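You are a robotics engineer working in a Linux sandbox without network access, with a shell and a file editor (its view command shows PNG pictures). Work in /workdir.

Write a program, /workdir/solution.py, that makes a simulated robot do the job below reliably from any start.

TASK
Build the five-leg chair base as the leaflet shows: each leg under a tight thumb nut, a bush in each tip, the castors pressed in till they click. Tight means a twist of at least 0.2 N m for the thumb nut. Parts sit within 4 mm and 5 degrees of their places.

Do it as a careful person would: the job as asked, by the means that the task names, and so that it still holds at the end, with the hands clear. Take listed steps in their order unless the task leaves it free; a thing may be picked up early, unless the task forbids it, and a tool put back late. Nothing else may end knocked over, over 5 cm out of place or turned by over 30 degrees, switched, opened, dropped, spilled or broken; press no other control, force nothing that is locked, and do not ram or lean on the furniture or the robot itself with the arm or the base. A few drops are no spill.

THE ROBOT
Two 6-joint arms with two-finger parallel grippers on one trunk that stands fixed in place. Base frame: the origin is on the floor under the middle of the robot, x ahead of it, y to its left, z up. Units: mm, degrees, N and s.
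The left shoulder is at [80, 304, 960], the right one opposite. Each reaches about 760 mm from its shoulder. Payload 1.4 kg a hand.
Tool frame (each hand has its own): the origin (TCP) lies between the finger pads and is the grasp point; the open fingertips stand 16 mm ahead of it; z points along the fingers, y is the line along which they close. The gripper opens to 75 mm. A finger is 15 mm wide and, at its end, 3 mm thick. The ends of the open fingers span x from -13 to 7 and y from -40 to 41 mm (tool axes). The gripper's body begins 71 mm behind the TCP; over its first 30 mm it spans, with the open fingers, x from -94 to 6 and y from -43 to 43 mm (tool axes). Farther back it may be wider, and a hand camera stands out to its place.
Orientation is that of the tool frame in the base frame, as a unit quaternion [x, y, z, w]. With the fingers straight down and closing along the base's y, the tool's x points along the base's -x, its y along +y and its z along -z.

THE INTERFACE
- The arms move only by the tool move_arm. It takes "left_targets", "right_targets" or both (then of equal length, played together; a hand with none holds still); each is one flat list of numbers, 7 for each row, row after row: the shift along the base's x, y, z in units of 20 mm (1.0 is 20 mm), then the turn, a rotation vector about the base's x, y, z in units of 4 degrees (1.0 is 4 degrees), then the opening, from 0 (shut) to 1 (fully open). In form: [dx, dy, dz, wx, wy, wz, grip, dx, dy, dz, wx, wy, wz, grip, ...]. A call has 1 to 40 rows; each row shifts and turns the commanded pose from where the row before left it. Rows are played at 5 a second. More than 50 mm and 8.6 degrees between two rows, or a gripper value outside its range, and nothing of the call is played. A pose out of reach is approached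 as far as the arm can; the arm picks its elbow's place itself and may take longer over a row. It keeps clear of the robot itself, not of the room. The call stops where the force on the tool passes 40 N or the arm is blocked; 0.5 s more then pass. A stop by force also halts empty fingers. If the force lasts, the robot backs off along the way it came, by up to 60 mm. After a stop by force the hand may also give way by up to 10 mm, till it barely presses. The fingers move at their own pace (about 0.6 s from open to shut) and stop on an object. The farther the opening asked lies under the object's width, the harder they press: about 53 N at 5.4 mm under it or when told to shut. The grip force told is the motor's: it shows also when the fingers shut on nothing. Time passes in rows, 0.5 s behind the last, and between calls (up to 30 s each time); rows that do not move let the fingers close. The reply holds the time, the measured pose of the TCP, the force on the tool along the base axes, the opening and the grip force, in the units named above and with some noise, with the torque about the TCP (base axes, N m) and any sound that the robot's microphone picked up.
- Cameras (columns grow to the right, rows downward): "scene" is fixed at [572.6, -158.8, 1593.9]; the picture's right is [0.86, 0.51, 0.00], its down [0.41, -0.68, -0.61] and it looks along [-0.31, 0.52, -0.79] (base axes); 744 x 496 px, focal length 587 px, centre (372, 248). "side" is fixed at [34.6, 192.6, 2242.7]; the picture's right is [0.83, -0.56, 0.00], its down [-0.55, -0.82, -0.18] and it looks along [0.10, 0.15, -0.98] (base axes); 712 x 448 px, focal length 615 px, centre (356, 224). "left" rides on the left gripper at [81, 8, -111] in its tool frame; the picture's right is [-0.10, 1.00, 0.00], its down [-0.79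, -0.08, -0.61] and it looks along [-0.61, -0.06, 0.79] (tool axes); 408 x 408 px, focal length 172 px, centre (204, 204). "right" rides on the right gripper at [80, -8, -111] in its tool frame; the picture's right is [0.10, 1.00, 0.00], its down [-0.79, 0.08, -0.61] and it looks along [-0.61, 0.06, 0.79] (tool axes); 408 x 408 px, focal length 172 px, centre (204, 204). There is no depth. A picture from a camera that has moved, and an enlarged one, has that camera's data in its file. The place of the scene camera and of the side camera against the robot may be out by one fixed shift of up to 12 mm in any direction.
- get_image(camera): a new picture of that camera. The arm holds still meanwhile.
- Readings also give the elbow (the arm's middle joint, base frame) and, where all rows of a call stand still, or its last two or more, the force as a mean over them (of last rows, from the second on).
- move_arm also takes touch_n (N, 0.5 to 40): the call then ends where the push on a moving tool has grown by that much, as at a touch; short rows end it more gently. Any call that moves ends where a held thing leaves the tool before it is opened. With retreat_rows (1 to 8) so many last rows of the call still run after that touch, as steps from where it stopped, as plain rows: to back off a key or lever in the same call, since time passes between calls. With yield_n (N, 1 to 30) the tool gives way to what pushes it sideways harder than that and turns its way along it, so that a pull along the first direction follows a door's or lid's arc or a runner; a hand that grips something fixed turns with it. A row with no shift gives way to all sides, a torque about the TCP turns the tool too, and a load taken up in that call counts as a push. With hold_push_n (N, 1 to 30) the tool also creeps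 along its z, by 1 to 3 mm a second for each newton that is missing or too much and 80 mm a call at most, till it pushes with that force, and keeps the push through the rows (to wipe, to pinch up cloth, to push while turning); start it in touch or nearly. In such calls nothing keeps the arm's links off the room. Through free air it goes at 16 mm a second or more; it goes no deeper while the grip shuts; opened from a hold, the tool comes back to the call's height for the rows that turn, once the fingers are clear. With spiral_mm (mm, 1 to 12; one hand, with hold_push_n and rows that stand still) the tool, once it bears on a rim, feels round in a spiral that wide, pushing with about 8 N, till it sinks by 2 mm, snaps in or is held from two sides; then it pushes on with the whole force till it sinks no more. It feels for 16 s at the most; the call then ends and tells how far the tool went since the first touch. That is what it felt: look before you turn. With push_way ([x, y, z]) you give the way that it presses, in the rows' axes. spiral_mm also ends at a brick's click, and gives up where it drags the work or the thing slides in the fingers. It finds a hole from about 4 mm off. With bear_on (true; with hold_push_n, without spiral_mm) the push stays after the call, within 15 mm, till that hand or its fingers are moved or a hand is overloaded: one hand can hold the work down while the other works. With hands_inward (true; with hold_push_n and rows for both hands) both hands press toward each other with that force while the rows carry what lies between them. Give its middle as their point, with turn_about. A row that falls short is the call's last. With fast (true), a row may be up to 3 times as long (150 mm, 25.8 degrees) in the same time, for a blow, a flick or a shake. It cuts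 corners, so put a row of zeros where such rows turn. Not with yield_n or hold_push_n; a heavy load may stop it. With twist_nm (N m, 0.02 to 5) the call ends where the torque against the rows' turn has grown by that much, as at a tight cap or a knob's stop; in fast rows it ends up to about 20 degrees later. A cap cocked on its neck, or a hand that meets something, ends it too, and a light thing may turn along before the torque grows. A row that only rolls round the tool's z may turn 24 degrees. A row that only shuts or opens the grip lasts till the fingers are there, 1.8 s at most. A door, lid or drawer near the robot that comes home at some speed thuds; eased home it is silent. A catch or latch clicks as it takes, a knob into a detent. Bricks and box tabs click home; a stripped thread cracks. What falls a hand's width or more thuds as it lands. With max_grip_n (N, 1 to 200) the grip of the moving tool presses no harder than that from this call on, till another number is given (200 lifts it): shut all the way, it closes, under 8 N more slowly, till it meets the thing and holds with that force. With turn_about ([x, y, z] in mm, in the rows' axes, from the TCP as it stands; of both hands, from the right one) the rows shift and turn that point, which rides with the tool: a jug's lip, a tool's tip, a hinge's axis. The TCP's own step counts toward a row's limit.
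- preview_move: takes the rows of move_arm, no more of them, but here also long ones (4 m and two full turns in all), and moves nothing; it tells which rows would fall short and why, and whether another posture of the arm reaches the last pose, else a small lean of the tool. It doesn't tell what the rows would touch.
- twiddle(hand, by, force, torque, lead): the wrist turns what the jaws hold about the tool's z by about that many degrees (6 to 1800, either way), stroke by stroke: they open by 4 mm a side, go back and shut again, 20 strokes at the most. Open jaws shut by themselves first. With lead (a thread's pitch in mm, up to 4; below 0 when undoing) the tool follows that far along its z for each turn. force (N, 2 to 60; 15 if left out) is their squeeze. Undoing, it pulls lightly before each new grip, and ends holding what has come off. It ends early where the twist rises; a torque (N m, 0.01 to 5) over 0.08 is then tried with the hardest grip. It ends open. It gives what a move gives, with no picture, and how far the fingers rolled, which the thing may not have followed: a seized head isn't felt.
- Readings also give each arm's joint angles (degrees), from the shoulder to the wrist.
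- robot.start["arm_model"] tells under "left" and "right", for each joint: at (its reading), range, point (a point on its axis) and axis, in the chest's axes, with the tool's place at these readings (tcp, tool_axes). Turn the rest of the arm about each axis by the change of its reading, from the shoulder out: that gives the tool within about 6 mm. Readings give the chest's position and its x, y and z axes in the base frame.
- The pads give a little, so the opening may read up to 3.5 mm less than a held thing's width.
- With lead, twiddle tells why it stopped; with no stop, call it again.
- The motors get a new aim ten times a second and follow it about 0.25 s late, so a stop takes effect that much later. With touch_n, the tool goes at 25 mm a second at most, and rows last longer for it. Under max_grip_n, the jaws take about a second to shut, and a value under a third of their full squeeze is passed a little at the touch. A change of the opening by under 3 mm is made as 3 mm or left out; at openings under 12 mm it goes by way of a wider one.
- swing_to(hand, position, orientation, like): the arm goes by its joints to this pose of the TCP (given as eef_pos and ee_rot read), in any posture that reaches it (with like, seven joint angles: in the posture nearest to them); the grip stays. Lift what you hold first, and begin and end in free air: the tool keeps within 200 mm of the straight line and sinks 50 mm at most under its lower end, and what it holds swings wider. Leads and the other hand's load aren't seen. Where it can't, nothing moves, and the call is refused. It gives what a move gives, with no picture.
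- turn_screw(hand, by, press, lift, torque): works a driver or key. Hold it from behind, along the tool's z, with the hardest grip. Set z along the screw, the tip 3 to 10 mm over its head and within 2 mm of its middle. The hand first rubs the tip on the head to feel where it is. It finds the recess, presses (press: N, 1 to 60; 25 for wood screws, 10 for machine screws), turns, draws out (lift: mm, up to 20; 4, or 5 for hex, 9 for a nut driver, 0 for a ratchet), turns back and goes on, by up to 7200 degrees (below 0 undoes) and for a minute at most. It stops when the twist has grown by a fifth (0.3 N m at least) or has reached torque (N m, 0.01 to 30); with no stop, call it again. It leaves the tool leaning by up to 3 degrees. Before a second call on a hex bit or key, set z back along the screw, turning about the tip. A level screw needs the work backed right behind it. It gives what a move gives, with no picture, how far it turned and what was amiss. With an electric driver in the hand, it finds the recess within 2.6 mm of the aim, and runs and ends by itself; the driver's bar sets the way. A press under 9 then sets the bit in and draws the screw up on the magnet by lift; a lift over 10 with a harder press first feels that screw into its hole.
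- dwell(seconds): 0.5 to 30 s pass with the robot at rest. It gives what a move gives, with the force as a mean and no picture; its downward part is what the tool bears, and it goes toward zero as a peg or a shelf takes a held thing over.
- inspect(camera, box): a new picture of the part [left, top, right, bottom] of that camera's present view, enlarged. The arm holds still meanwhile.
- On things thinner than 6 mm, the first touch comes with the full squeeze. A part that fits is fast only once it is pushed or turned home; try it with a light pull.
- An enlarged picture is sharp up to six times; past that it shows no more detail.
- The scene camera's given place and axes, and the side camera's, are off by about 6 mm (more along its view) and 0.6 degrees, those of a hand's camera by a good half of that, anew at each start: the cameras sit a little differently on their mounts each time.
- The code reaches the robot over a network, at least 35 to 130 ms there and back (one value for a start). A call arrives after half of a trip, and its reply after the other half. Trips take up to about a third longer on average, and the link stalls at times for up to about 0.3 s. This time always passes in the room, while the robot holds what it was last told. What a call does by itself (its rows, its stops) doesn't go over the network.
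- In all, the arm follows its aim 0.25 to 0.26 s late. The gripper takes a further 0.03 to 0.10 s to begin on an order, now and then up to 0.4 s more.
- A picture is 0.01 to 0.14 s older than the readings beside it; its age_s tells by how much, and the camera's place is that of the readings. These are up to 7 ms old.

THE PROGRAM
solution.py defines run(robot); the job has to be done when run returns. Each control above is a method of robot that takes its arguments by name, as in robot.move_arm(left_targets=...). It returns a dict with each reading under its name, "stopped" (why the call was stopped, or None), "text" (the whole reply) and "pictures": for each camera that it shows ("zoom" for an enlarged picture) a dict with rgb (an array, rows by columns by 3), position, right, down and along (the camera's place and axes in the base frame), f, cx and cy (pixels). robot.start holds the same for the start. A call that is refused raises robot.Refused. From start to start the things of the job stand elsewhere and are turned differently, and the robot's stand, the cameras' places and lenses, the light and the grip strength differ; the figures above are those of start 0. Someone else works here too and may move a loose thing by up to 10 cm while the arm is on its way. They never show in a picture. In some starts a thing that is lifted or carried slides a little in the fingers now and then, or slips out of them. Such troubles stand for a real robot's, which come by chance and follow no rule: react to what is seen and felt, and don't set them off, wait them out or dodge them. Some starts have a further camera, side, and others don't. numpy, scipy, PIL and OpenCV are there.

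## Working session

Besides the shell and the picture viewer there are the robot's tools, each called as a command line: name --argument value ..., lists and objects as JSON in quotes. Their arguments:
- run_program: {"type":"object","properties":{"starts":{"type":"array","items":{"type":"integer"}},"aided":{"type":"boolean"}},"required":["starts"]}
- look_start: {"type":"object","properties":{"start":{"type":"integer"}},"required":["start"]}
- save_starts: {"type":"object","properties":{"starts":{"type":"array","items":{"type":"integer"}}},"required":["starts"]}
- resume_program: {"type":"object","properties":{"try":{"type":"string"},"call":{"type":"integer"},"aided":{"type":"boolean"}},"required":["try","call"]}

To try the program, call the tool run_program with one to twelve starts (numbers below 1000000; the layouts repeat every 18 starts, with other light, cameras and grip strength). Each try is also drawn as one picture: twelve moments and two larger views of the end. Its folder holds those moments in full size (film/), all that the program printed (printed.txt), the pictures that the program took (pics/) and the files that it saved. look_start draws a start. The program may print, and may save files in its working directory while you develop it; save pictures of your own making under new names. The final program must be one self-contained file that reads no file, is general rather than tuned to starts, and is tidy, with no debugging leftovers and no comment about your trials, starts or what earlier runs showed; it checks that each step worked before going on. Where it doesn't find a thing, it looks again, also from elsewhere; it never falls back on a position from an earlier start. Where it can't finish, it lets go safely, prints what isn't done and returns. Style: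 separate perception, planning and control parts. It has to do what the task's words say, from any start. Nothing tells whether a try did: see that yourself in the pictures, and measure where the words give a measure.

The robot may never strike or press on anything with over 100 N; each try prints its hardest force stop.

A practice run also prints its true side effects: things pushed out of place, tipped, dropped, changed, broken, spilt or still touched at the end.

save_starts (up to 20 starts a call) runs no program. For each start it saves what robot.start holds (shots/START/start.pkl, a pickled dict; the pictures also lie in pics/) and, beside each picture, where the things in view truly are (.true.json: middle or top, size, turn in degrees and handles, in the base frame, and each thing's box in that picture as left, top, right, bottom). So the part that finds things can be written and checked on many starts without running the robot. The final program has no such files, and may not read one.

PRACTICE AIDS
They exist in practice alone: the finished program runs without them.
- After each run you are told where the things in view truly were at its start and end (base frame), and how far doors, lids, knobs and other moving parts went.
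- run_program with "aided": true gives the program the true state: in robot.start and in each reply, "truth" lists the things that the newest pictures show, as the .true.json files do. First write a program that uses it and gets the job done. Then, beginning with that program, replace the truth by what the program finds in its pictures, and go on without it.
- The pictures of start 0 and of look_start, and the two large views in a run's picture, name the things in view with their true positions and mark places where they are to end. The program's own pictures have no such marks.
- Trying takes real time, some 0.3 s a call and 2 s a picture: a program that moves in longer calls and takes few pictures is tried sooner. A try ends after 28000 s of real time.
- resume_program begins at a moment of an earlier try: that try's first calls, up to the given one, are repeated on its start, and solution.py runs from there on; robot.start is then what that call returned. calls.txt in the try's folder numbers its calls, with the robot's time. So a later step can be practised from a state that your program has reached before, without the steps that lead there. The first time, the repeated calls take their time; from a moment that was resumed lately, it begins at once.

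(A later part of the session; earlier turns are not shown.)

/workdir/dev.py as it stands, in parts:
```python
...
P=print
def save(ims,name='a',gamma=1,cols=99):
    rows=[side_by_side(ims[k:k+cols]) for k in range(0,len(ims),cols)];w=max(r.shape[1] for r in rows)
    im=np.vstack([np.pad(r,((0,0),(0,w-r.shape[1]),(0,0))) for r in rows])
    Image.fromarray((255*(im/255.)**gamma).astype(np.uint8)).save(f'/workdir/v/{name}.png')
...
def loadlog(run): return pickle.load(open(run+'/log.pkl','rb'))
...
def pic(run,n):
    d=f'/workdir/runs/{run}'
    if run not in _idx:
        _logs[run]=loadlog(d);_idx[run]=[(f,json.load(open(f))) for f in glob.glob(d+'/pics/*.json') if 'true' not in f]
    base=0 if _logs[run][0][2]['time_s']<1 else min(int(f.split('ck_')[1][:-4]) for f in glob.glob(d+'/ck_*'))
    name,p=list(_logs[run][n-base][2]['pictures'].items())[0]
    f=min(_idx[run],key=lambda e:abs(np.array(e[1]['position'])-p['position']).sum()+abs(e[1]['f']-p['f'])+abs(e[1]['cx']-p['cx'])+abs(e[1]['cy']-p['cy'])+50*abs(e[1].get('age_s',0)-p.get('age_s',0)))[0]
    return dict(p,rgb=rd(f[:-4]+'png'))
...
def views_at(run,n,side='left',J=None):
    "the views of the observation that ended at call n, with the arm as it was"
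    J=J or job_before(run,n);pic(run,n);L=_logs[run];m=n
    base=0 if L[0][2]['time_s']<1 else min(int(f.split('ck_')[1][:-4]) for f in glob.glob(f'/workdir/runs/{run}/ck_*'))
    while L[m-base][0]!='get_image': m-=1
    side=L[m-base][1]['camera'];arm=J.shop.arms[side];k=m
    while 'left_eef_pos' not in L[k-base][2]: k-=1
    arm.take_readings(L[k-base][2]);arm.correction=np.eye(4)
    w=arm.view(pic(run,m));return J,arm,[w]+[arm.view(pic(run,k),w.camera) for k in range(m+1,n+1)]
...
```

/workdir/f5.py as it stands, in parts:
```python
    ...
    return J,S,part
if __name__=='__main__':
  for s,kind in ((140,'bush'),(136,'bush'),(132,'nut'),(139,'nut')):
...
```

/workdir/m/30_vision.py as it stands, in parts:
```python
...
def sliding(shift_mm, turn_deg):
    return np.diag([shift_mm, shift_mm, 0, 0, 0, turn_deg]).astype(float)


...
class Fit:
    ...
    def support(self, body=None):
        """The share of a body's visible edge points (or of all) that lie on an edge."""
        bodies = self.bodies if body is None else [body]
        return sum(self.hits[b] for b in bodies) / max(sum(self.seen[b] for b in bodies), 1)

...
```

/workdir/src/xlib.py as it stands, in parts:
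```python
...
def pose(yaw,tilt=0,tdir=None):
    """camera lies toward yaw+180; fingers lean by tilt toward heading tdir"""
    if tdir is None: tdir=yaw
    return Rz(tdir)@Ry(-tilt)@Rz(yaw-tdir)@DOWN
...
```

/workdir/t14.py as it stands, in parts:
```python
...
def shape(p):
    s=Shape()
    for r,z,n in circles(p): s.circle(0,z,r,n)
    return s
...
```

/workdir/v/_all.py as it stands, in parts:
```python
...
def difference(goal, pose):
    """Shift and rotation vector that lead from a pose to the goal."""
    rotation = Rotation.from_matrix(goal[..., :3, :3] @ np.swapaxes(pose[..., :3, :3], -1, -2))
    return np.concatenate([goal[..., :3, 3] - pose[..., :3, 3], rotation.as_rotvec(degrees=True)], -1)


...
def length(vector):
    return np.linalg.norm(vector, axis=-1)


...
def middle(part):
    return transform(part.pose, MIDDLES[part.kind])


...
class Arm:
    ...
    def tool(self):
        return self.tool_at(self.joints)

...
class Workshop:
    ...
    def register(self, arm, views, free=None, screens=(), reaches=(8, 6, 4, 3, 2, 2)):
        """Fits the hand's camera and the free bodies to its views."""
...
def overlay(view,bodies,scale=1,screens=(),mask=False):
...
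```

run_program --starts '[132,136,139,140,142]' --aided true

```text
start 132: the program ran to its end; ended at 570 s after 211 calls; force stops 0; side effects: none; picture: runs/062_start132/film.png
truly, at the start (base frame, mm): base hub middle [490.0, 250.0, 779.0], turned -90.0 degrees; base leg middle [345.0, 594.0, 760.0], turned -90.0 degrees; castor bush middle [325.0, -60.0, 760.0], turned -90.0 degrees; base leg middle [409.0, 594.0, 760.0], turned -90.0 degrees; castor bush middle [660.0, -149.0, 760.0], turned 172.0 degrees; base leg middle [473.0, 594.0, 760.0], turned -90.0 degrees; castor bush middle [429.0, -74.0, 760.0], turned 45.0 degrees; base leg middle [537.0, 594.0, 760.0], turned -90.0 degrees; castor bush middle [553.0, -60.0, 760.0], turned -90.0 degrees; base leg middle [601.0, 594.0, 760.0], turned -90.0 degrees; castor bush middle [511.0, -72.0, 760.0], turned -23.0 degrees; thumb nut middle [325.0, 0.0, 757.0], turned -90.0 degrees; braked castor middle [296.0, -175.0, 773.0], turned 5.0 degrees; thumb nut middle [411.0, 16.0, 757.0], turned -17.0 degrees; braked castor middle [416.0, -130.0, 788.0], turned 0.0 degrees; thumb nut middle [462.0, 4.0, 757.0], turned 40.0 degrees
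truly, at the end (base frame, mm): base hub middle [490.0, 250.0, 779.0], turned -90.0 degrees; base leg middle [345.0, 594.0, 760.0], turned -90.0 degrees; castor bush middle [325.0, -60.0, 760.0], turned -90.0 degrees; base leg middle [409.0, 594.0, 760.0], turned -90.0 degrees; castor bush middle [379.0, 95.0, 760.0], turned -175.0 degrees; base leg middle [473.0, 594.0, 760.0], turned -90.0 degrees; castor bush middle [429.0, -74.0, 760.0], turned 45.0 degrees; base leg middle [537.0, 594.0, 760.0], turned -90.0 degrees; castor bush middle [553.0, -60.0, 760.0], turned -90.0 degrees; base leg middle [601.0, 594.0, 760.0], turned -90.0 degrees; castor bush middle [511.0, -72.0, 760.0], turned -23.0 degrees; thumb nut middle [325.0, 0.0, 757.0], turned -90.0 degrees; braked castor middle [296.0, -175.0, 773.0], turned 5.0 degrees; thumb nut middle [411.0, 16.0, 757.0], turned -17.0 degrees; braked castor middle [416.0, -130.0, 788.0], turned 0.0 degrees; thumb nut middle [462.0, 4.0, 757.0], turned 40.0 degrees
trouble at 354 s: the nut did not follow the fingers
not done: 5 of the 5 places lack their leg
not done: 5 of the 5 places lack their nut
not done: 5 of the 5 places lack their bush
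not done: 5 of the 5 places lack their castor

start 136: the program ran to its end; ended at 622 s after 228 calls; force stops 0; side effects: none; picture: runs/062_start136/film.png
truly, at the start (base frame, mm): base hub middle [490.0, 250.0, 779.0], turned -90.0 degrees; base leg middle [345.0, 594.0, 760.0], turned -90.0 degrees; castor bush middle [349.0, -53.0, 760.0], turned -78.0 degrees; base leg middle [409.0, 594.0, 760.0], turned -90.0 degrees; castor bush middle [409.0, -80.0, 760.0], turned 124.0 degrees; base leg middle [473.0, 594.0, 760.0], turned -90.0 degrees; castor bush middle [477.0, -60.0, 760.0], turned -90.0 degrees; base leg middle [537.0, 594.0, 760.0], turned -90.0 degrees; castor bush middle [528.0, -60.0, 760.0], turned -61.0 degrees; base leg middle [595.0, 621.0, 760.0], turned -92.0 degrees; castor bush middle [759.0, -92.0, 751.0], turned -40.0 degrees; thumb nut middle [325.0, 0.0, 757.0], turned -90.0 degrees; braked castor middle [461.0, -210.0, 770.0], turned 64.0 degrees; thumb nut middle [376.0, 6.0, 757.0], turned -55.0 degrees; braked castor middle [416.0, -130.0, 788.0], turned 0.0 degrees; thumb nut middle [455.0, -13.0, 757.0], turned -31.0 degrees
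truly, at the end (base frame, mm): base hub middle [490.0, 250.0, 779.0], turned -90.0 degrees; base leg middle [345.0, 594.0, 760.0], turned -90.0 degrees; castor bush middle [349.0, -53.0, 760.0], turned -78.0 degrees; base leg middle [409.0, 594.0, 760.0], turned -90.0 degrees; castor bush middle [409.0, -80.0, 760.0], turned 124.0 degrees; base leg middle [473.0, 594.0, 760.0], turned -90.0 degrees; castor bush middle [477.0, -60.0, 760.0], turned -90.0 degrees; base leg middle [537.0, 594.0, 760.0], turned -90.0 degrees; castor bush middle [528.0, -60.0, 760.0], turned -61.0 degrees; base leg middle [595.0, 621.0, 760.0], turned -92.0 degrees; castor bush middle [768.0, -100.0, 750.0], turned 27.0 degrees; thumb nut middle [325.0, 0.0, 757.0], turned -90.0 degrees; braked castor middle [461.0, -210.0, 770.0], turned 64.0 degrees; thumb nut middle [376.0, 6.0, 757.0], turned -55.0 degrees; braked castor middle [416.0, -130.0, 788.0], turned 0.0 degrees; thumb nut middle [455.0, -13.0, 757.0], turned -31.0 degrees
trouble at 327 s: the fingers missed the bush
trouble at 438 s: the bush did not follow the fingers
trouble at 539 s: the bush did not follow the fingers
not done: 5 of the 5 places lack their leg
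not done: 5 of the 5 places lack their nut
not done: 5 of the 5 places lack their bush
not done: 5 of the 5 places lack their castor

start 139: the program ran to its end; ended at 498 s after 199 calls; force stops 0; side effects: none; picture: runs/062_start139/film.png
truly, at the start (base frame, mm): base hub middle [490.0, 200.0, 779.0], turned -90.0 degrees; base leg middle [345.0, 544.0, 760.0], turned -90.0 degrees; castor bush middle [325.0, -110.0, 760.0], turned -90.0 degrees; base leg middle [409.0, 544.0, 760.0], turned -90.0 degrees; castor bush middle [434.0, -86.0, 760.0], turned 12.0 degrees; base leg middle [473.0, 544.0, 760.0], turned -90.0 degrees; castor bush middle [477.0, -110.0, 760.0], turned -90.0 degrees; base leg middle [537.0, 544.0, 760.0], turned -90.0 degrees; castor bush middle [714.0, -100.0, 750.0], turned 102.0 degrees; base leg middle [601.0, 544.0, 760.0], turned -90.0 degrees; castor bush middle [656.0, -73.0, 760.0], turned -178.0 degrees; thumb nut middle [305.0, -58.0, 757.0], turned 47.0 degrees; braked castor middle [327.0, -318.0, 762.0], turned -102.0 degrees; thumb nut middle [384.0, -39.0, 757.0], turned -130.0 degrees; braked castor middle [403.0, -158.0, 783.0], turned -106.0 degrees; thumb nut middle [505.0, -31.0, 757.0], turned 71.0 degrees
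truly, at the end (base frame, mm): base hub middle [490.0, 200.0, 779.0], turned -90.0 degrees; base leg middle [345.0, 544.0, 760.0], turned -90.0 degrees; castor bush middle [325.0, -110.0, 760.0], turned -90.0 degrees; base leg middle [409.0, 544.0, 760.0], turned -90.0 degrees; castor bush middle [434.0, -86.0, 760.0], turned 12.0 degrees; base leg middle [473.0, 544.0, 760.0], turned -90.0 degrees; castor bush middle [477.0, -110.0, 760.0], turned -90.0 degrees; base leg middle [537.0, 544.0, 760.0], turned -90.0 degrees; castor bush middle [335.0, -33.0, 759.0], turned 146.0 degrees; base leg middle [601.0, 544.0, 760.0], turned -90.0 degrees; castor bush middle [390.0, 58.0, 760.0], turned -147.0 degrees; thumb nut middle [305.0, -58.0, 757.0], turned 47.0 degrees; braked castor middle [327.0, -318.0, 762.0], turned -102.0 degrees; thumb nut middle [384.0, -39.0, 757.0], turned -130.0 degrees; braked castor middle [403.0, -158.0, 783.0], turned -106.0 degrees; thumb nut middle [505.0, -31.0, 757.0], turned 71.0 degrees
not done: 5 of the 5 places lack their leg
not done: 5 of the 5 places lack their nut
not done: 5 of the 5 places lack their bush
not done: 5 of the 5 places lack their castor

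start 140: the program ran to its end; ended at 591 s after 190 calls; force stops 1, the hardest at 40 N; side effects: none; picture: runs/062_start140/film.png
truly, at the start (base frame, mm): base hub middle [490.0, 200.0, 779.0], turned -90.0 degrees; base leg middle [345.0, 544.0, 760.0], turned -90.0 degrees; castor bush middle [310.0, -109.0, 760.0], turned -117.0 degrees; base leg middle [409.0, 544.0, 760.0], turned -90.0 degrees; castor bush middle [377.0, -109.0, 760.0], turned 138.0 degrees; base leg middle [473.0, 544.0, 760.0], turned -90.0 degrees; castor bush middle [459.0, -123.0, 760.0], turned -113.0 degrees; base leg middle [553.0, 562.0, 760.0], turned -93.0 degrees; castor bush middle [750.0, -60.0, 751.0], turned -167.0 degrees; base leg middle [601.0, 544.0, 760.0], turned -90.0 degrees; castor bush middle [720.0, 4.0, 750.0], turned 119.0 degrees; thumb nut middle [319.0, -63.0, 757.0], turned -179.0 degrees; braked castor middle [340.0, -180.0, 788.0], turned 0.0 degrees; thumb nut middle [376.0, -60.0, 757.0], turned -33.0 degrees; braked castor middle [416.0, -180.0, 788.0], turned 0.0 degrees; thumb nut middle [444.0, -40.0, 757.0], turned -16.0 degrees
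truly, at the end (base frame, mm): base hub middle [490.0, 200.0, 779.0], turned -90.0 degrees; base leg middle [345.0, 544.0, 760.0], turned -90.0 degrees; castor bush middle [310.0, -109.0, 760.0], turned -117.0 degrees; base leg middle [409.0, 544.0, 760.0], turned -90.0 degrees; castor bush middle [377.0, -109.0, 760.0], turned 139.0 degrees; base leg middle [473.0, 544.0, 760.0], turned -90.0 degrees; castor bush middle [459.0, -123.0, 760.0], turned -113.0 degrees; base leg middle [553.0, 562.0, 760.0], turned -93.0 degrees; castor bush middle [750.0, -60.0, 751.0], turned -167.0 degrees; base leg middle [601.0, 544.0, 760.0], turned -90.0 degrees; castor bush middle [720.0, 4.0, 750.0], turned 119.0 degrees; thumb nut middle [319.0, -63.0, 757.0], turned -179.0 degrees; braked castor middle [340.0, -180.0, 788.0], turned 0.0 degrees; thumb nut middle [376.0, -60.0, 757.0], turned -33.0 degrees; braked castor middle [416.0, -180.0, 788.0], turned 0.0 degrees; thumb nut middle [444.0, -40.0, 757.0], turned -15.0 degrees
trouble at 268 s: the bush is not where it was
trouble at 376 s: the bush is not where it was
trouble at 483 s: the bush is not where it was
not done: 5 of the 5 places lack their leg
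not done: 5 of the 5 places lack their nut
not done: 5 of the 5 places lack their bush
not done: 5 of the 5 places lack their castor

start 142: the program ran to its end; ended at 359 s after 159 calls; force stops 0; side effects: none; picture: runs/062_start142/film.png
truly, at the start (base frame, mm): base hub middle [540.0, 150.0, 779.0], turned -90.0 degrees; base leg middle [395.0, 494.0, 760.0], turned -90.0 degrees; castor bush middle [375.0, -160.0, 760.0], turned -90.0 degrees; base leg middle [468.0, 473.0, 760.0], turned 95.0 degrees; castor bush middle [429.0, -142.0, 760.0], turned 43.0 degrees; base leg middle [523.0, 494.0, 760.0], turned -90.0 degrees; castor bush middle [530.0, -186.0, 760.0], turned 94.0 degrees; base leg middle [587.0, 494.0, 760.0], turned -90.0 degrees; castor bush middle [694.0, -83.0, 760.0], turned 91.0 degrees; base leg middle [651.0, 494.0, 760.0], turned -90.0 degrees; castor bush middle [653.0, -129.0, 760.0], turned 178.0 degrees; thumb nut middle [375.0, -100.0, 757.0], turned -90.0 degrees; braked castor middle [499.0, -370.0, 762.0], turned -131.0 degrees; thumb nut middle [437.0, -80.0, 757.0], turned 22.0 degrees; braked castor middle [466.0, -230.0, 788.0], turned 0.0 degrees; thumb nut middle [517.0, -95.0, 757.0], turned -58.0 degrees
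truly, at the end (base frame, mm): base hub middle [540.0, 150.0, 779.0], turned -90.0 degrees; base leg middle [395.0, 494.0, 760.0], turned -90.0 degrees; castor bush middle [375.0, -160.0, 760.0], turned -90.0 degrees; base leg middle [468.0, 473.0, 760.0], turned 95.0 degrees; castor bush middle [429.0, -142.0, 760.0], turned 43.0 degrees; base leg middle [523.0, 494.0, 760.0], turned -90.0 degrees; castor bush middle [530.0, -186.0, 760.0], turned 94.0 degrees; base leg middle [587.0, 494.0, 760.0], turned -90.0 degrees; castor bush middle [369.0, 80.0, 760.0], turned 106.0 degrees; base leg middle [651.0, 494.0, 760.0], turned -90.0 degrees; castor bush middle [368.0, 20.0, 760.0], turned -152.0 degrees; thumb nut middle [375.0, -100.0, 757.0], turned -90.0 degrees; braked castor middle [499.0, -370.0, 762.0], turned -131.0 degrees; thumb nut middle [437.0, -80.0, 757.0], turned 22.0 degrees; braked castor middle [466.0, -230.0, 788.0], turned 0.0 degrees; thumb nut middle [517.0, -95.0, 757.0], turned -58.0 degrees
not done: 5 of the 5 places lack their leg
not done: 5 of the 5 places lack their nut
not done: 5 of the 5 places lack their bush
not done: 5 of the 5 places lack their castor
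```

```bash
cd /workdir; for s in 132 136 139 140 142; do echo == $s; grep -v "^CK\|^leg\|^castor\|^nut\|^bush" runs/062_start$s/out.txt | cut -c1-220; done
```

```text
== 132
misfit [np.float64(0.82), np.float64(1.16)] t 127.0
99 t234 Pick castor at [707. -93. 770.] up [-0.5  0.5  0.7] right cost 27 tilt 59 elbow 53 w 50.0 1
      approach 105 [ 1.8 -1.6  1.1] elbow 55
      approach 106 [ 0.  -1.6  0.4] elbow 56
   grasped 107 True w 48.9 tool-plan [-0.1 -3.4  1.5 -0.  -0.7 -0.6]
   up 110 hold-guess [-15.  -12.8  -3.5  11.3  -5.9 -32.2]
      approach 114 [-0.6 -0.6  6.6] elbow 70
      approach 115 [2.  0.6 7. ] elbow 70
      approach 116 [-0.1  0.2  6.3] elbow 70
      approach 117 [ 0.3 -0.9  6.4] elbow 70
      approach 118 [-0.   2.2  6. ] elbow 69
      approach 119 [ 0.9 -0.7  6.1] elbow 70
      approach 120 [-0.8  0.4  5.7] elbow 71
125 t323 Drag nut at [735. -46. 753.] up [0. 0. 1.] right cost 59 tilt 59 elbow 35 w 0  way [-35.  -3.   0.]
      approach 129 [ 0.9 -1.1  2.3] elbow 36
      approach 130 [-0.1 -1.3 -1. ] elbow 36
   TROUBLE 135 the nut did not follow the fingers
160 t418 Pick nut at [634. -72. 762.] up [0. 0. 1.] right cost 7 tilt 50 elbow 53 w 26.2 1
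      approach 164 [ 1.3 -0.9  2.3] elbow 52
      approach 165 [ 1.2 -1.   0.6] elbow 52
   grasped 166 True w 25.4 tool-plan [ 2.3 -1.1  1.5  0.2 -0.2 -0.2]
   up 169 hold-guess [-0.8  0.1 -0.3  0.  -0.4 -0. ]
      approach 173 [ 0.2 -1.5  0.2] elbow 119
178 t480 Drag nut at [736. -46. 753.] up [0. 0. 1.] right cost 68 tilt 58 elbow 30 w 0  way [-20.  -2.   0.]
      approach 182 [-2.2 -1.8 -6.5] elbow 31
      approach 183 [ 1.5 -1.6  2. ] elbow 29
188 t512 Pick bush at [ 646. -159.  770.] up [0. 0. 1.] right cost 11 tilt 40 elbow 54 w 24.1 1
      approach 192 [ 1.5 -0.8  0.8] elbow 55
      approach 193 [1.7 0.  1.2] elbow 55
   grasped 194 True w 22.9 tool-plan [ 1.2 -3.8  2.4  0.1 -0.6 -0.1]
   up 197 hold-guess [ -3.6  -6.1  -0.1  -0.2  -0.2 -29.9]
      approach 201 [ 1.8 -0.9  1.2] elbow 106
      approach 202 [1.3 0.2 0.4] elbow 106
END t570 cpu242 rss409
== 136
misfit [np.float64(1.35), np.float64(1.02)] t 122.7
99 t225 Pick castor at [ 654. -122.  805.] up [0. 0. 1.] right cost 7 tilt 40 elbow 56 w 48.6 1
      approach 105 [-0.6 -2.2 -3.5] elbow 50
      approach 106 [ 0.5 -0.2  0.7] elbow 49
   grasped 107 True w 51.1 tool-plan [ 4.   3.   4.2  1.5  1.3 -0.3]
   up 110 hold-guess [-3.7  5.   3.3 -1.1 -6.9  6.4]
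      approach 114 [ 2.3 -0.8  1.6] elbow 61
      approach 115 [ 0.1 -1.8  1.5] elbow 62
      approach 116 [0.9 0.5 1.4] elbow 61
121 t298 Pick bush at [765. -83. 759.] up [0. 0. 1.] right cost 56 tilt 63 elbow 29 w 24.1 2
      approach 126 [-0.3 -2.5 -2.2] elbow 31
      approach 127 [ 1.4 -0.1  4.3] elbow 30
      approach 128 [0.4 0.5 0.9] elbow 30
   TROUBLE 129 the fingers missed the bush
154 t385 Drag bush at [782. -89. 753.] up [ 0.9 -0.3  0.2] right cost 51 tilt 61 elbow 34 w 0  way [-35. -36.   0.]
      approach 158 [-0.1 -0.1 -0.9] elbow 33
      approach 159 [-0.2 -1.  -0.8] elbow 32
   TROUBLE 164 the bush did not follow the fingers
189 t495 Drag bush at [781. -94. 753.] up [ 0.9 -0.4  0.2] right cost 53 tilt 61 elbow 37 w 0  way [-17. -31.   0.]
      approach 193 [ 0.7 -1.4  1.2] elbow 41
      approach 194 [ 0.8 -0.7  1.5] elbow 40
   TROUBLE 199 the bush did not follow the fingers
END t622 cpu267 rss409
== 139
misfit [np.float64(1.78), np.float64(0.82)] t 126.9
99 t234 Pick bush at [657. -78. 771.] up [0. 0. 1.] right cost 3 tilt 40 elbow 46 w 24.1 1
      approach 105 [ 0.3 -1.   0.4] elbow 46
   grasped 106 True w 22.8 tool-plan [ 0.6 -1.5  1.3  0.2  0.1  0.2]
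   up 109 hold-guess [ 0.2  0.2 -1.  -0.   0.4 -0. ]
      approach 113 [ 0.5 -0.   0. ] elbow 110
118 t295 Pick castor at [ 649. -186.  808.] up [ 0. -0.  1.] right cost 7 tilt 32 elbow 55 w 48.6 1
      approach 122 [-0.1 -1.5 -2.3] elbow 48
      approach 123 [ 0.1 -0.3 -1.4] elbow 48
   grasped 124 True w 52.1 tool-plan [-0.2 -2.6  1.7 -0.4  2.1  0.2]
   up 127 hold-guess [-2.4 -3.8  2.8  7.1 -5.  -0.5]
      approach 131 [-0.7 -1.3  1.3] elbow 79
      approach 132 [1.4 0.1 1.3] elbow 78
137 t343 Drag nut at [740. -38. 754.] up [0. 0. 1.] right cost 44 tilt 64 elbow 28 w 0  way [-28. -21.   0.]
      approach 142 [-1.8 -2.7 -5.7] elbow 32
      approach 143 [-0.7  0.4 -1.2] elbow 29
148 t379 Drag nut at [732. -43. 754.] up [0. 0. 1.] right cost 29 tilt 61 elbow 33 w 0  way [-14. -32.   0.]
      approach 152 [ 0.8 -0.7  1.2] elbow 35
      approach 153 [ 0.1  0.2 -0.7] elbow 33
158 t409 Pick nut at [718. -68. 754.] up [0. 0. 1.] right cost 49 tilt 53 elbow 33 w 26.2 2
      approach 162 [ 0.9 -0.1  1.8] elbow 35
   grasped 163 True w 25.7 tool-plan [ 2.7  2.9  3.4  0.3 -0.7 -0.2]
   up 166 hold-guess [  0.9   3.3  -2.2 -20.3   6.6   0.9]
      approach 170 [-0.9 -1.6 -1.3] elbow 136
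      approach 171 [-0.9 -0.5 -1.1] elbow 136
176 t448 Pick bush at [ 722. -104.  756.] up [1.  0.2 0.2] right cost 48 tilt 52 elbow 39 w 24.1 2
      approach 180 [ 1.3 -0.6  2. ] elbow 35
      approach 181 [-2.8 -1.2 -2.7] elbow 35
      approach 182 [ 0.5  0.2 -2.3] elbow 33
   grasped 183 True w 22.8 tool-plan [ 2.2  0.6 -2.4 -0.1  0.1 -0.3]
   up 186 hold-guess [ -1.3  -2.4  -2.4 -10.3   2.1  -0.1]
      approach 190 [ 0.1 -0.7 -0.6] elbow 149
END t498 cpu204 rss409
== 140
misfit [np.float64(1.17), np.float64(1.22)] t 128.2
98 t233 Pick bush at [733.  -1. 753.] up [ 1.  -0.1  0.2] left cost 78 tilt 51 elbow 25 w 16.7 2
   TROUBLE 101 the bush is not where it was
126 t331 Pick bush at [733.  -1. 753.] up [ 1.  -0.1  0.2] left cost 87 tilt 51 elbow 24 w 16.7 2
   TROUBLE 131 the bush is not where it was
156 t446 Pick bush at [733.  -1. 753.] up [ 1.  -0.1  0.2] left cost 94 tilt 51 elbow 25 w 16.7 2
  !! move_arm #157 stopped in row 17 (left hand): the force on the tool passed its limit at 40 N (the readings are from after the stop); the commanded pose is now the measured one []
   TROUBLE 161 the bush is not where it was
END t591 cpu335 rss409
== 142
misfit [np.float64(0.51), np.float64(0.81)] t 118.3
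97 t220 Pick nut at [741. -99. 752.] up [0. 0. 1.] right cost 20 tilt 50 elbow 42 w 26.2 0
      approach 103 [ 1.7 -1.   1.3] elbow 41
      approach 104 [ 0.3 -0.3  1. ] elbow 42
   grasped 105 True w 25.3 tool-plan [ 1.9 -0.7  2.1  0.3 -0.3  0.1]
   up 108 hold-guess [ 0.7  0.  -1.   0.1  5.2 -0.1]
      approach 112 [-0.4 -1.5 -0.6] elbow 128
      approach 113 [ 0.1 -1.  -0.6] elbow 127
118 t289 Pick bush at [710. -53. 760.] up [0. 0. 1.] right cost 15 tilt 50 elbow 51 w 24.1 0
      approach 122 [ 0.7 -1.6  1.2] elbow 51
      approach 123 [ 0.4 -1.2  0. ] elbow 51
   grasped 124 True w 22.7 tool-plan [ 1.1 -1.3 -0.3 -0.1 -0.1  0. ]
   up 127 hold-guess [ 0.4  0.2 -1.9  0.   4.5 -0.1]
      approach 131 [-0.6 -2.6 -0.6] elbow 125
      approach 132 [ 0.9 -0.2  0.4] elbow 125
137 t322 Pick bush at [669. -99. 760.] up [0. 0. 1.] right cost 10 tilt 40 elbow 64 w 24.1 0
      approach 141 [ 1.4 -0.6  0.5] elbow 64
   grasped 142 True w 22.7 tool-plan [ 2.  -0.8  1.5  0.1 -0.4 -0.1]
   up 145 hold-guess [-1.6  0.1 -0.4 -0.  -0.5 -0.1]
      approach 149 [1.5 0.5 1. ] elbow 123
      approach 150 [0.3 0.2 0.5] elbow 124
END t359 cpu130 rss408
```

```bash
cd /workdir; cat > g3.py <<'EOF'
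from dev import *
def strip(run,ns,name,h=300,cols=5):
    pic(run,[n for n,e in enumerate(loadlog('runs/'+run)) if n and 'pictures' in e[2] and e[2]['pictures']][0]);L=_logs[run];ims=[]
    for n in ns:
        if L[n][2].get('pictures') and L[n][0] in('get_image','inspect'):
            im=pic(run,n)['rgb'];im=cv2.resize(im,(h*im.shape[1]//im.shape[0],h),interpolation=cv2.INTER_AREA).copy()
            cv2.putText(im,str(n),(5,20),0,.7,(255,255,0),2);ims.append(im)
    save(ims,name,.8,cols)
if __name__=='__main__':
    ns=[n for a in sys.argv[3:] for n in (range(int(a.split('-')[0]),int(a.split('-')[-1])+1))]
    strip(sys.argv[1],ns,sys.argv[2])
EOF
python g3.py 062_start132 a 125-135 178-188; python g3.py 062_start136 b 121-129 154-164 189-199;  python g3.py 062_start140 c 98-101 126-131 156-161; grep "^bush\|^nut" runs/062_start140/out.txt runs/062_start132/out.txt; grep -n "ROUND =" m/*
```

```text
runs/062_start140/out.txt:bush [756. -65. 760.] [0. 0. 1.] 735
runs/062_start140/out.txt:nut [569. -94. 761.] [0. 0. 1.] 549
runs/062_start140/out.txt:bush [733.  -1. 753.] [ 1.  -0.1  0.2] 736
runs/062_start140/out.txt:nut [450. -44. 761.] [0. 0. 1.] 466
runs/062_start140/out.txt:nut [382. -64. 761.] [0. 0. 1.] 399
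runs/062_start140/out.txt:nut [325. -67. 761.] [0. 0. 1.] 353
runs/062_start140/out.txt:nut [ 523. -137.  761.] [0. 0. 1.] 490
runs/062_start140/out.txt:bush [ 465. -127.  769.] [0. 0. 1.] 440
runs/062_start140/out.txt:bush [ 383. -113.  769.] [0. 0. 1.] 373
runs/062_start140/out.txt:bush [ 316. -113.  769.] [0. 0. 1.] 317
runs/062_start132/out.txt:nut [735. -46. 753.] [0. 0. 1.] 721
runs/062_start132/out.txt:nut [449.  -4. 762.] [0. 0. 1.] 488
runs/062_start132/out.txt:nut [398.   8. 762.] [0. 0. 1.] 447
runs/062_start132/out.txt:nut [312.  -8. 762.] [0. 0. 1.] 386
runs/062_start132/out.txt:bush [539. -69. 770.] [0. 0. 1.] 532
runs/062_start132/out.txt:nut [658. -69. 762.] [0. 0. 1.] 641
runs/062_start132/out.txt:bush [ 646. -159.  770.] [0. 0. 1.] 603
runs/062_start132/out.txt:bush [497. -81. 770.] [0. 0. 1.] 489
runs/062_start132/out.txt:bush [311. -68. 770.] [0. 0. 1.] 342
runs/062_start132/out.txt:bush [415. -82. 770.] [0. 0. 1.] 417
m/40_parts.py:8:ROUND = ("nut", "bush")Traceback (most recent call last):
  File "/workdir/g3.py", line 11, in <module>
    strip(sys.argv[1],ns,sys.argv[2])
    ~~~~~^^^^^^^^^^^^^^^^^^^^^^^^^^^^
  File "/workdir/g3.py", line 3, in strip
    pic(run,[n for n,e in enumerate(loadlog('runs/'+run)) if n and 'pictures' in e[2] and e[2]['pictures']][0]);L=_logs[run];ims=[]
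                                                                                                                  ^^^^^
NameError: name '_logs' is not defined
Traceback (most recent call last):
  File "/workdir/g3.py", line 11, in <module>
    strip(sys.argv[1],ns,sys.argv[2])
    ~~~~~^^^^^^^^^^^^^^^^^^^^^^^^^^^^
  File "/workdir/g3.py", line 3, in strip
    pic(run,[n for n,e in enumerate(loadlog('runs/'+run)) if n and 'pictures' in e[2] and e[2]['pictures']][0]);L=_logs[run];ims=[]
                                                                                                                  ^^^^^
NameError: name '_logs' is not defined
Traceback (most recent call last):
  File "/workdir/g3.py", line 11, in <module>
    strip(sys.argv[1],ns,sys.argv[2])
    ~~~~~^^^^^^^^^^^^^^^^^^^^^^^^^^^^
  File "/workdir/g3.py", line 3, in strip
    pic(run,[n for n,e in enumerate(loadlog('runs/'+run)) if n and 'pictures' in e[2] and e[2]['pictures']][0]);L=_logs[run];ims=[]
                                                                                                                  ^^^^^
NameError: name '_logs' is not defined
```

View /workdir/v/a.png

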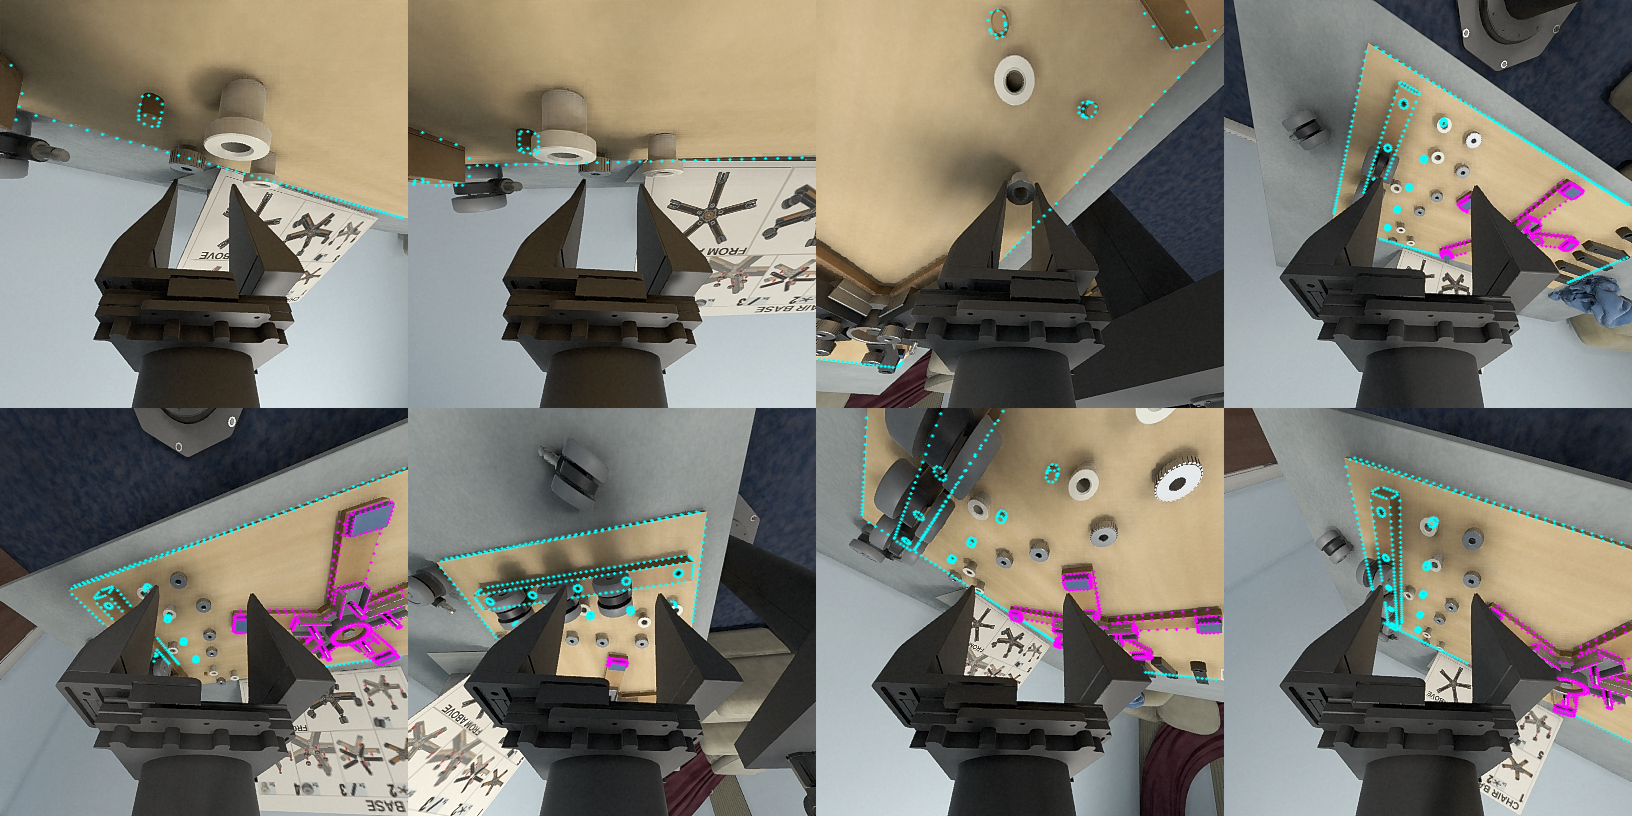

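View /workdir/v/b.png

```text
read_image /workdir/v/b.png failed: ret.returncode=1, ret.stderr=b'convert: the picture is 2140x4960 pixels; each side may be at most 4096\n'
```

View /workdir/v/c.png

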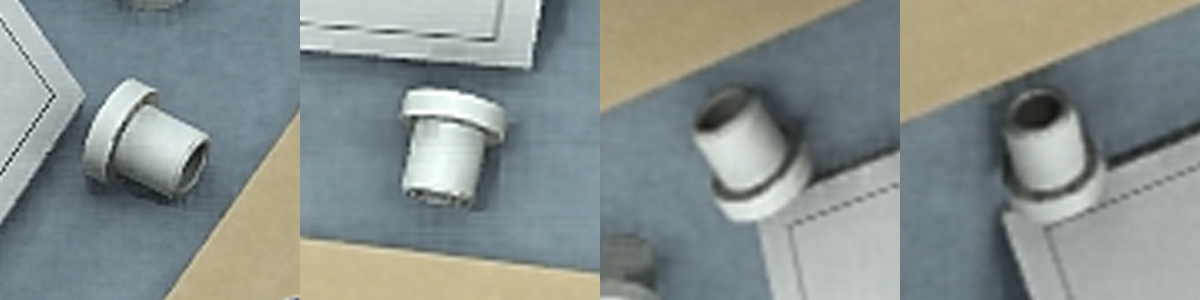

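```bash
cd /workdir; sed -i 's/;L=_logs\[run\];ims/;L=loadlog("runs\/"+run);ims/' g3.py; python g3.py 062_start132 a 125-135 178-188; python g3.py 062_start136 b 121-129 154-164 189-199;  python g3.py 062_start140 c 98-101 126-131 156-161
```

```text
(no output)
```

View /workdir/v/a.png

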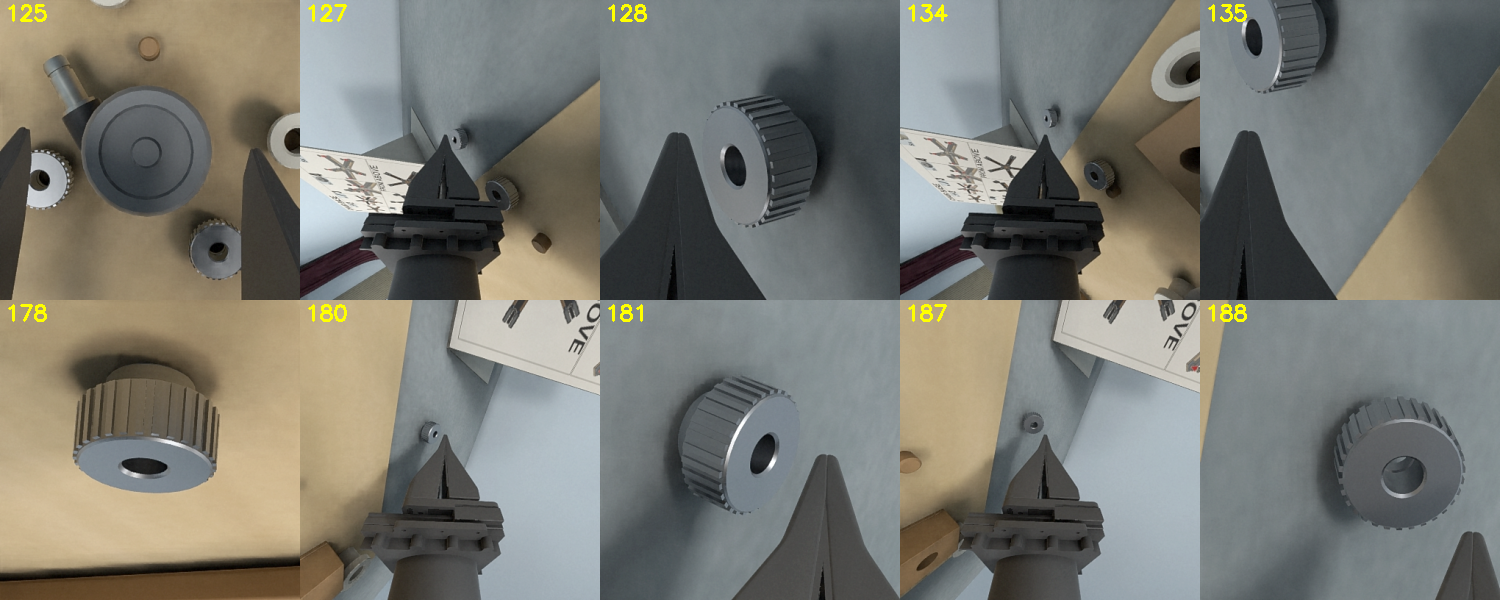

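View /workdir/v/b.png

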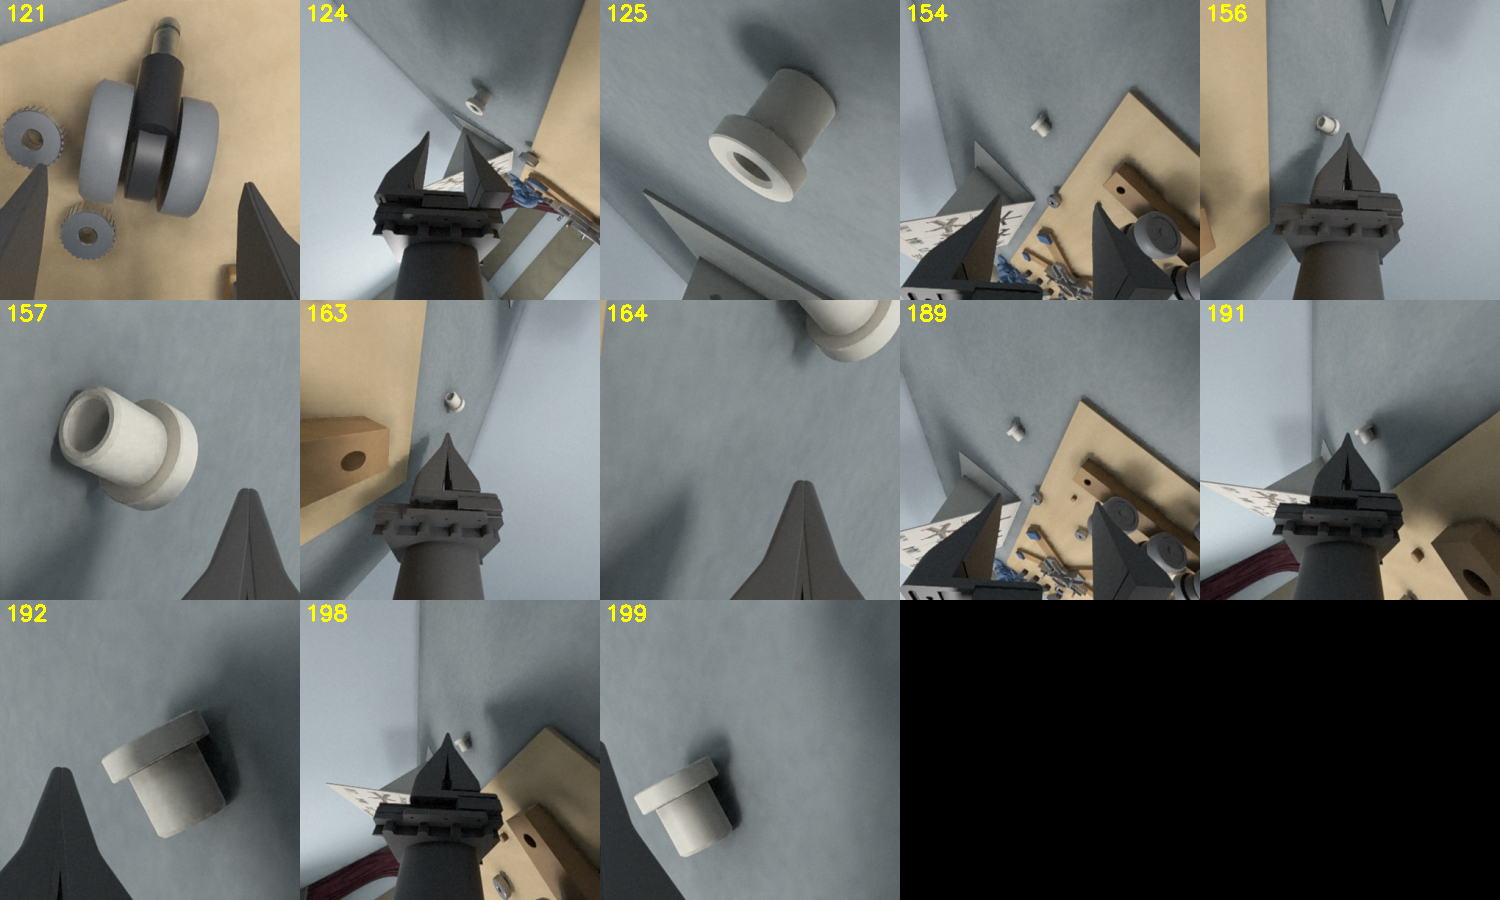

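View /workdir/v/c.png

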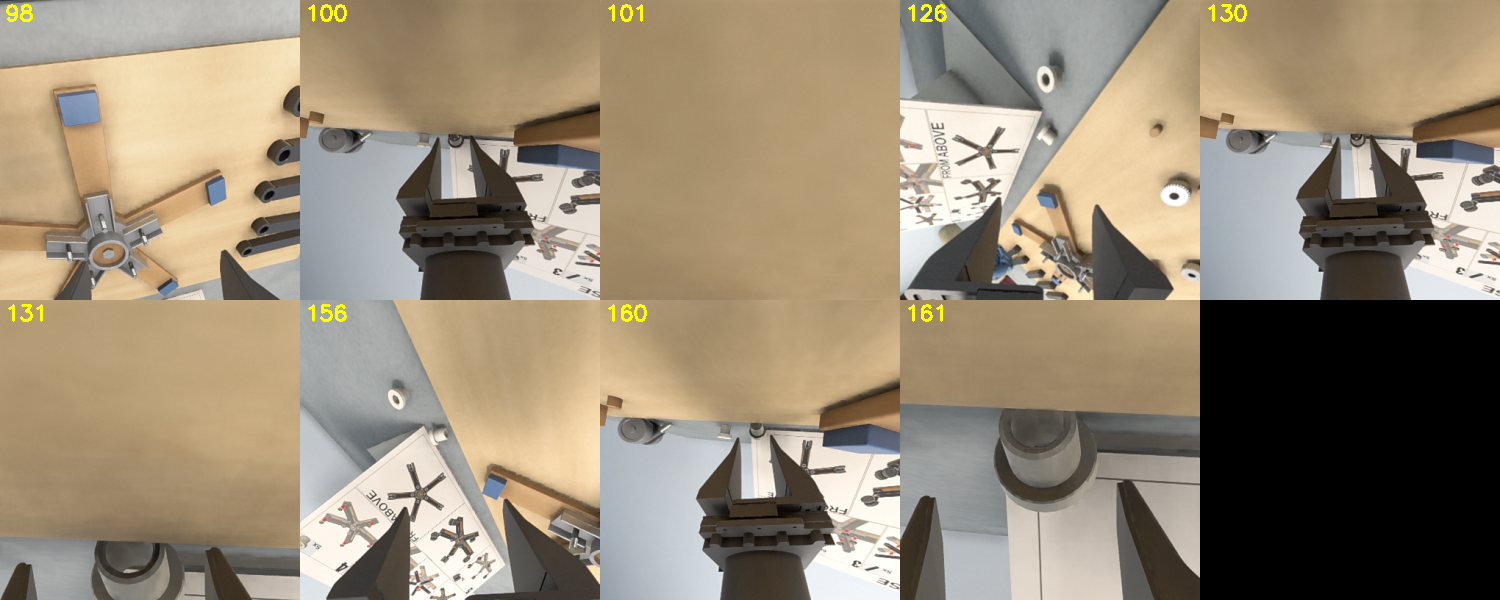

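```bash
cd /workdir; cat > g4.py <<'EOF'
from dev import *
run='062_start140';L=loadlog('runs/'+run);ims=[]
for n in (101,131,161):
    J,arm,V=views_at(run,n);S=J.scene
    part=min(S.loose,key=lambda p:length(middle(p)-[733,-1,753]))
    P(n,np.round(arm.joints,1),np.round(arm.force,1),np.round(arm.tool[:3,3]),'cam',np.round(V[0].camera.pose[:3,3]),L[n][1],L[n-2][2].get('stopped'))
    ims.append(overlay(V[0],[S.board,S.hub,part],1.5))
    before=V[0].camera.pose
    f=J.shop.register(arm,V[:1],{part:sliding(4,5)});P('  reg',np.round(difference(V[0].camera.pose,before),1),f.support())
    ims.append(overlay(V[0],[S.board,S.hub,part],1.5))
save(ims,'a',.8,2)
EOF
python g4.py; grep -n "def box_round" -A22 m/30_vision.py
```

```text
101 [25.4 79.3 27.7 11.3 93.1 12.6] [-14.8   6.    2.7] [724.  -0. 818.] cam [592.  36. 814.] {'camera': 'left', 'box': [182.93123057684426, 77.4888879527316, 269.91455178166046, 164.4722091575478]} None
  reg [0. 0. 0. 0. 0. 0.] 0.0
131 [25.6 80.8 27.6 14.7 92.9 12.1] [-26.9  12.5   3.2] [710.   1. 792.] cam [578.  38. 798.] {'camera': 'left', 'box': [182.18771027950157, 124.36916989428468, 253.2169810309896, 195.39844064577267]} None
  reg [ 0.4 -0.   0.9 -0.  -0.1  0. ] 0.040229768
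161 [25.4 81.6 28.4 14.3 93.  13. ] [10.9 -4.9 -2.8] [708.   7. 779.] cam [576.  42. 788.] {'camera': 'left', 'box': [181.55600118361122, 142.1951232528635, 249.55600118361122, 210.1951232528635]} None
  reg [-3.4  2.1 -2.1  0.2  0.2  0. ] 0.6760382
24:    def box_round(self, point, radius):
25-        """The part of the picture that holds a ball round this point (camera frame), if any."""
26-        pixel = self.centre + self.focal * point[:2] / max(point[2], 1e-3)
27-        if (pixel < 0).any() or (pixel > self.size).any():
28-            return None
29-        share = np.clip(2 * radius * self.focal * length(point) / point[2] ** 2 / self.size.min(), 1 / 6, 1)
30-        corner = np.clip(pixel - share * self.size / 2, 0, (1 - share) * self.size)
31-        return np.r_[corner, corner + share * self.size].tolist()
32-
33-
34-def stated_camera_pose(picture):
35-    axes = np.array([picture["right"], picture["down"], picture["along"]], float).T
36-    return make_pose(picture["position"], Rotation.from_matrix(axes).as_matrix())
37-
38-
39-class View:
40-    """One picture, with its brightness and warmth (red over blue) on a log scale."""
41-
42-    def __init__(self, picture, camera):
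43-        self.camera, self.rgb = camera, picture["rgb"]
44-        self.focal, self.centre = picture["f"], np.array([picture["cx"], picture["cy"]])
45-        self.size = np.array(self.rgb.shape[1::-1])
46-        logs = np.log(self.rgb.astype(np.float32) + 20)
```

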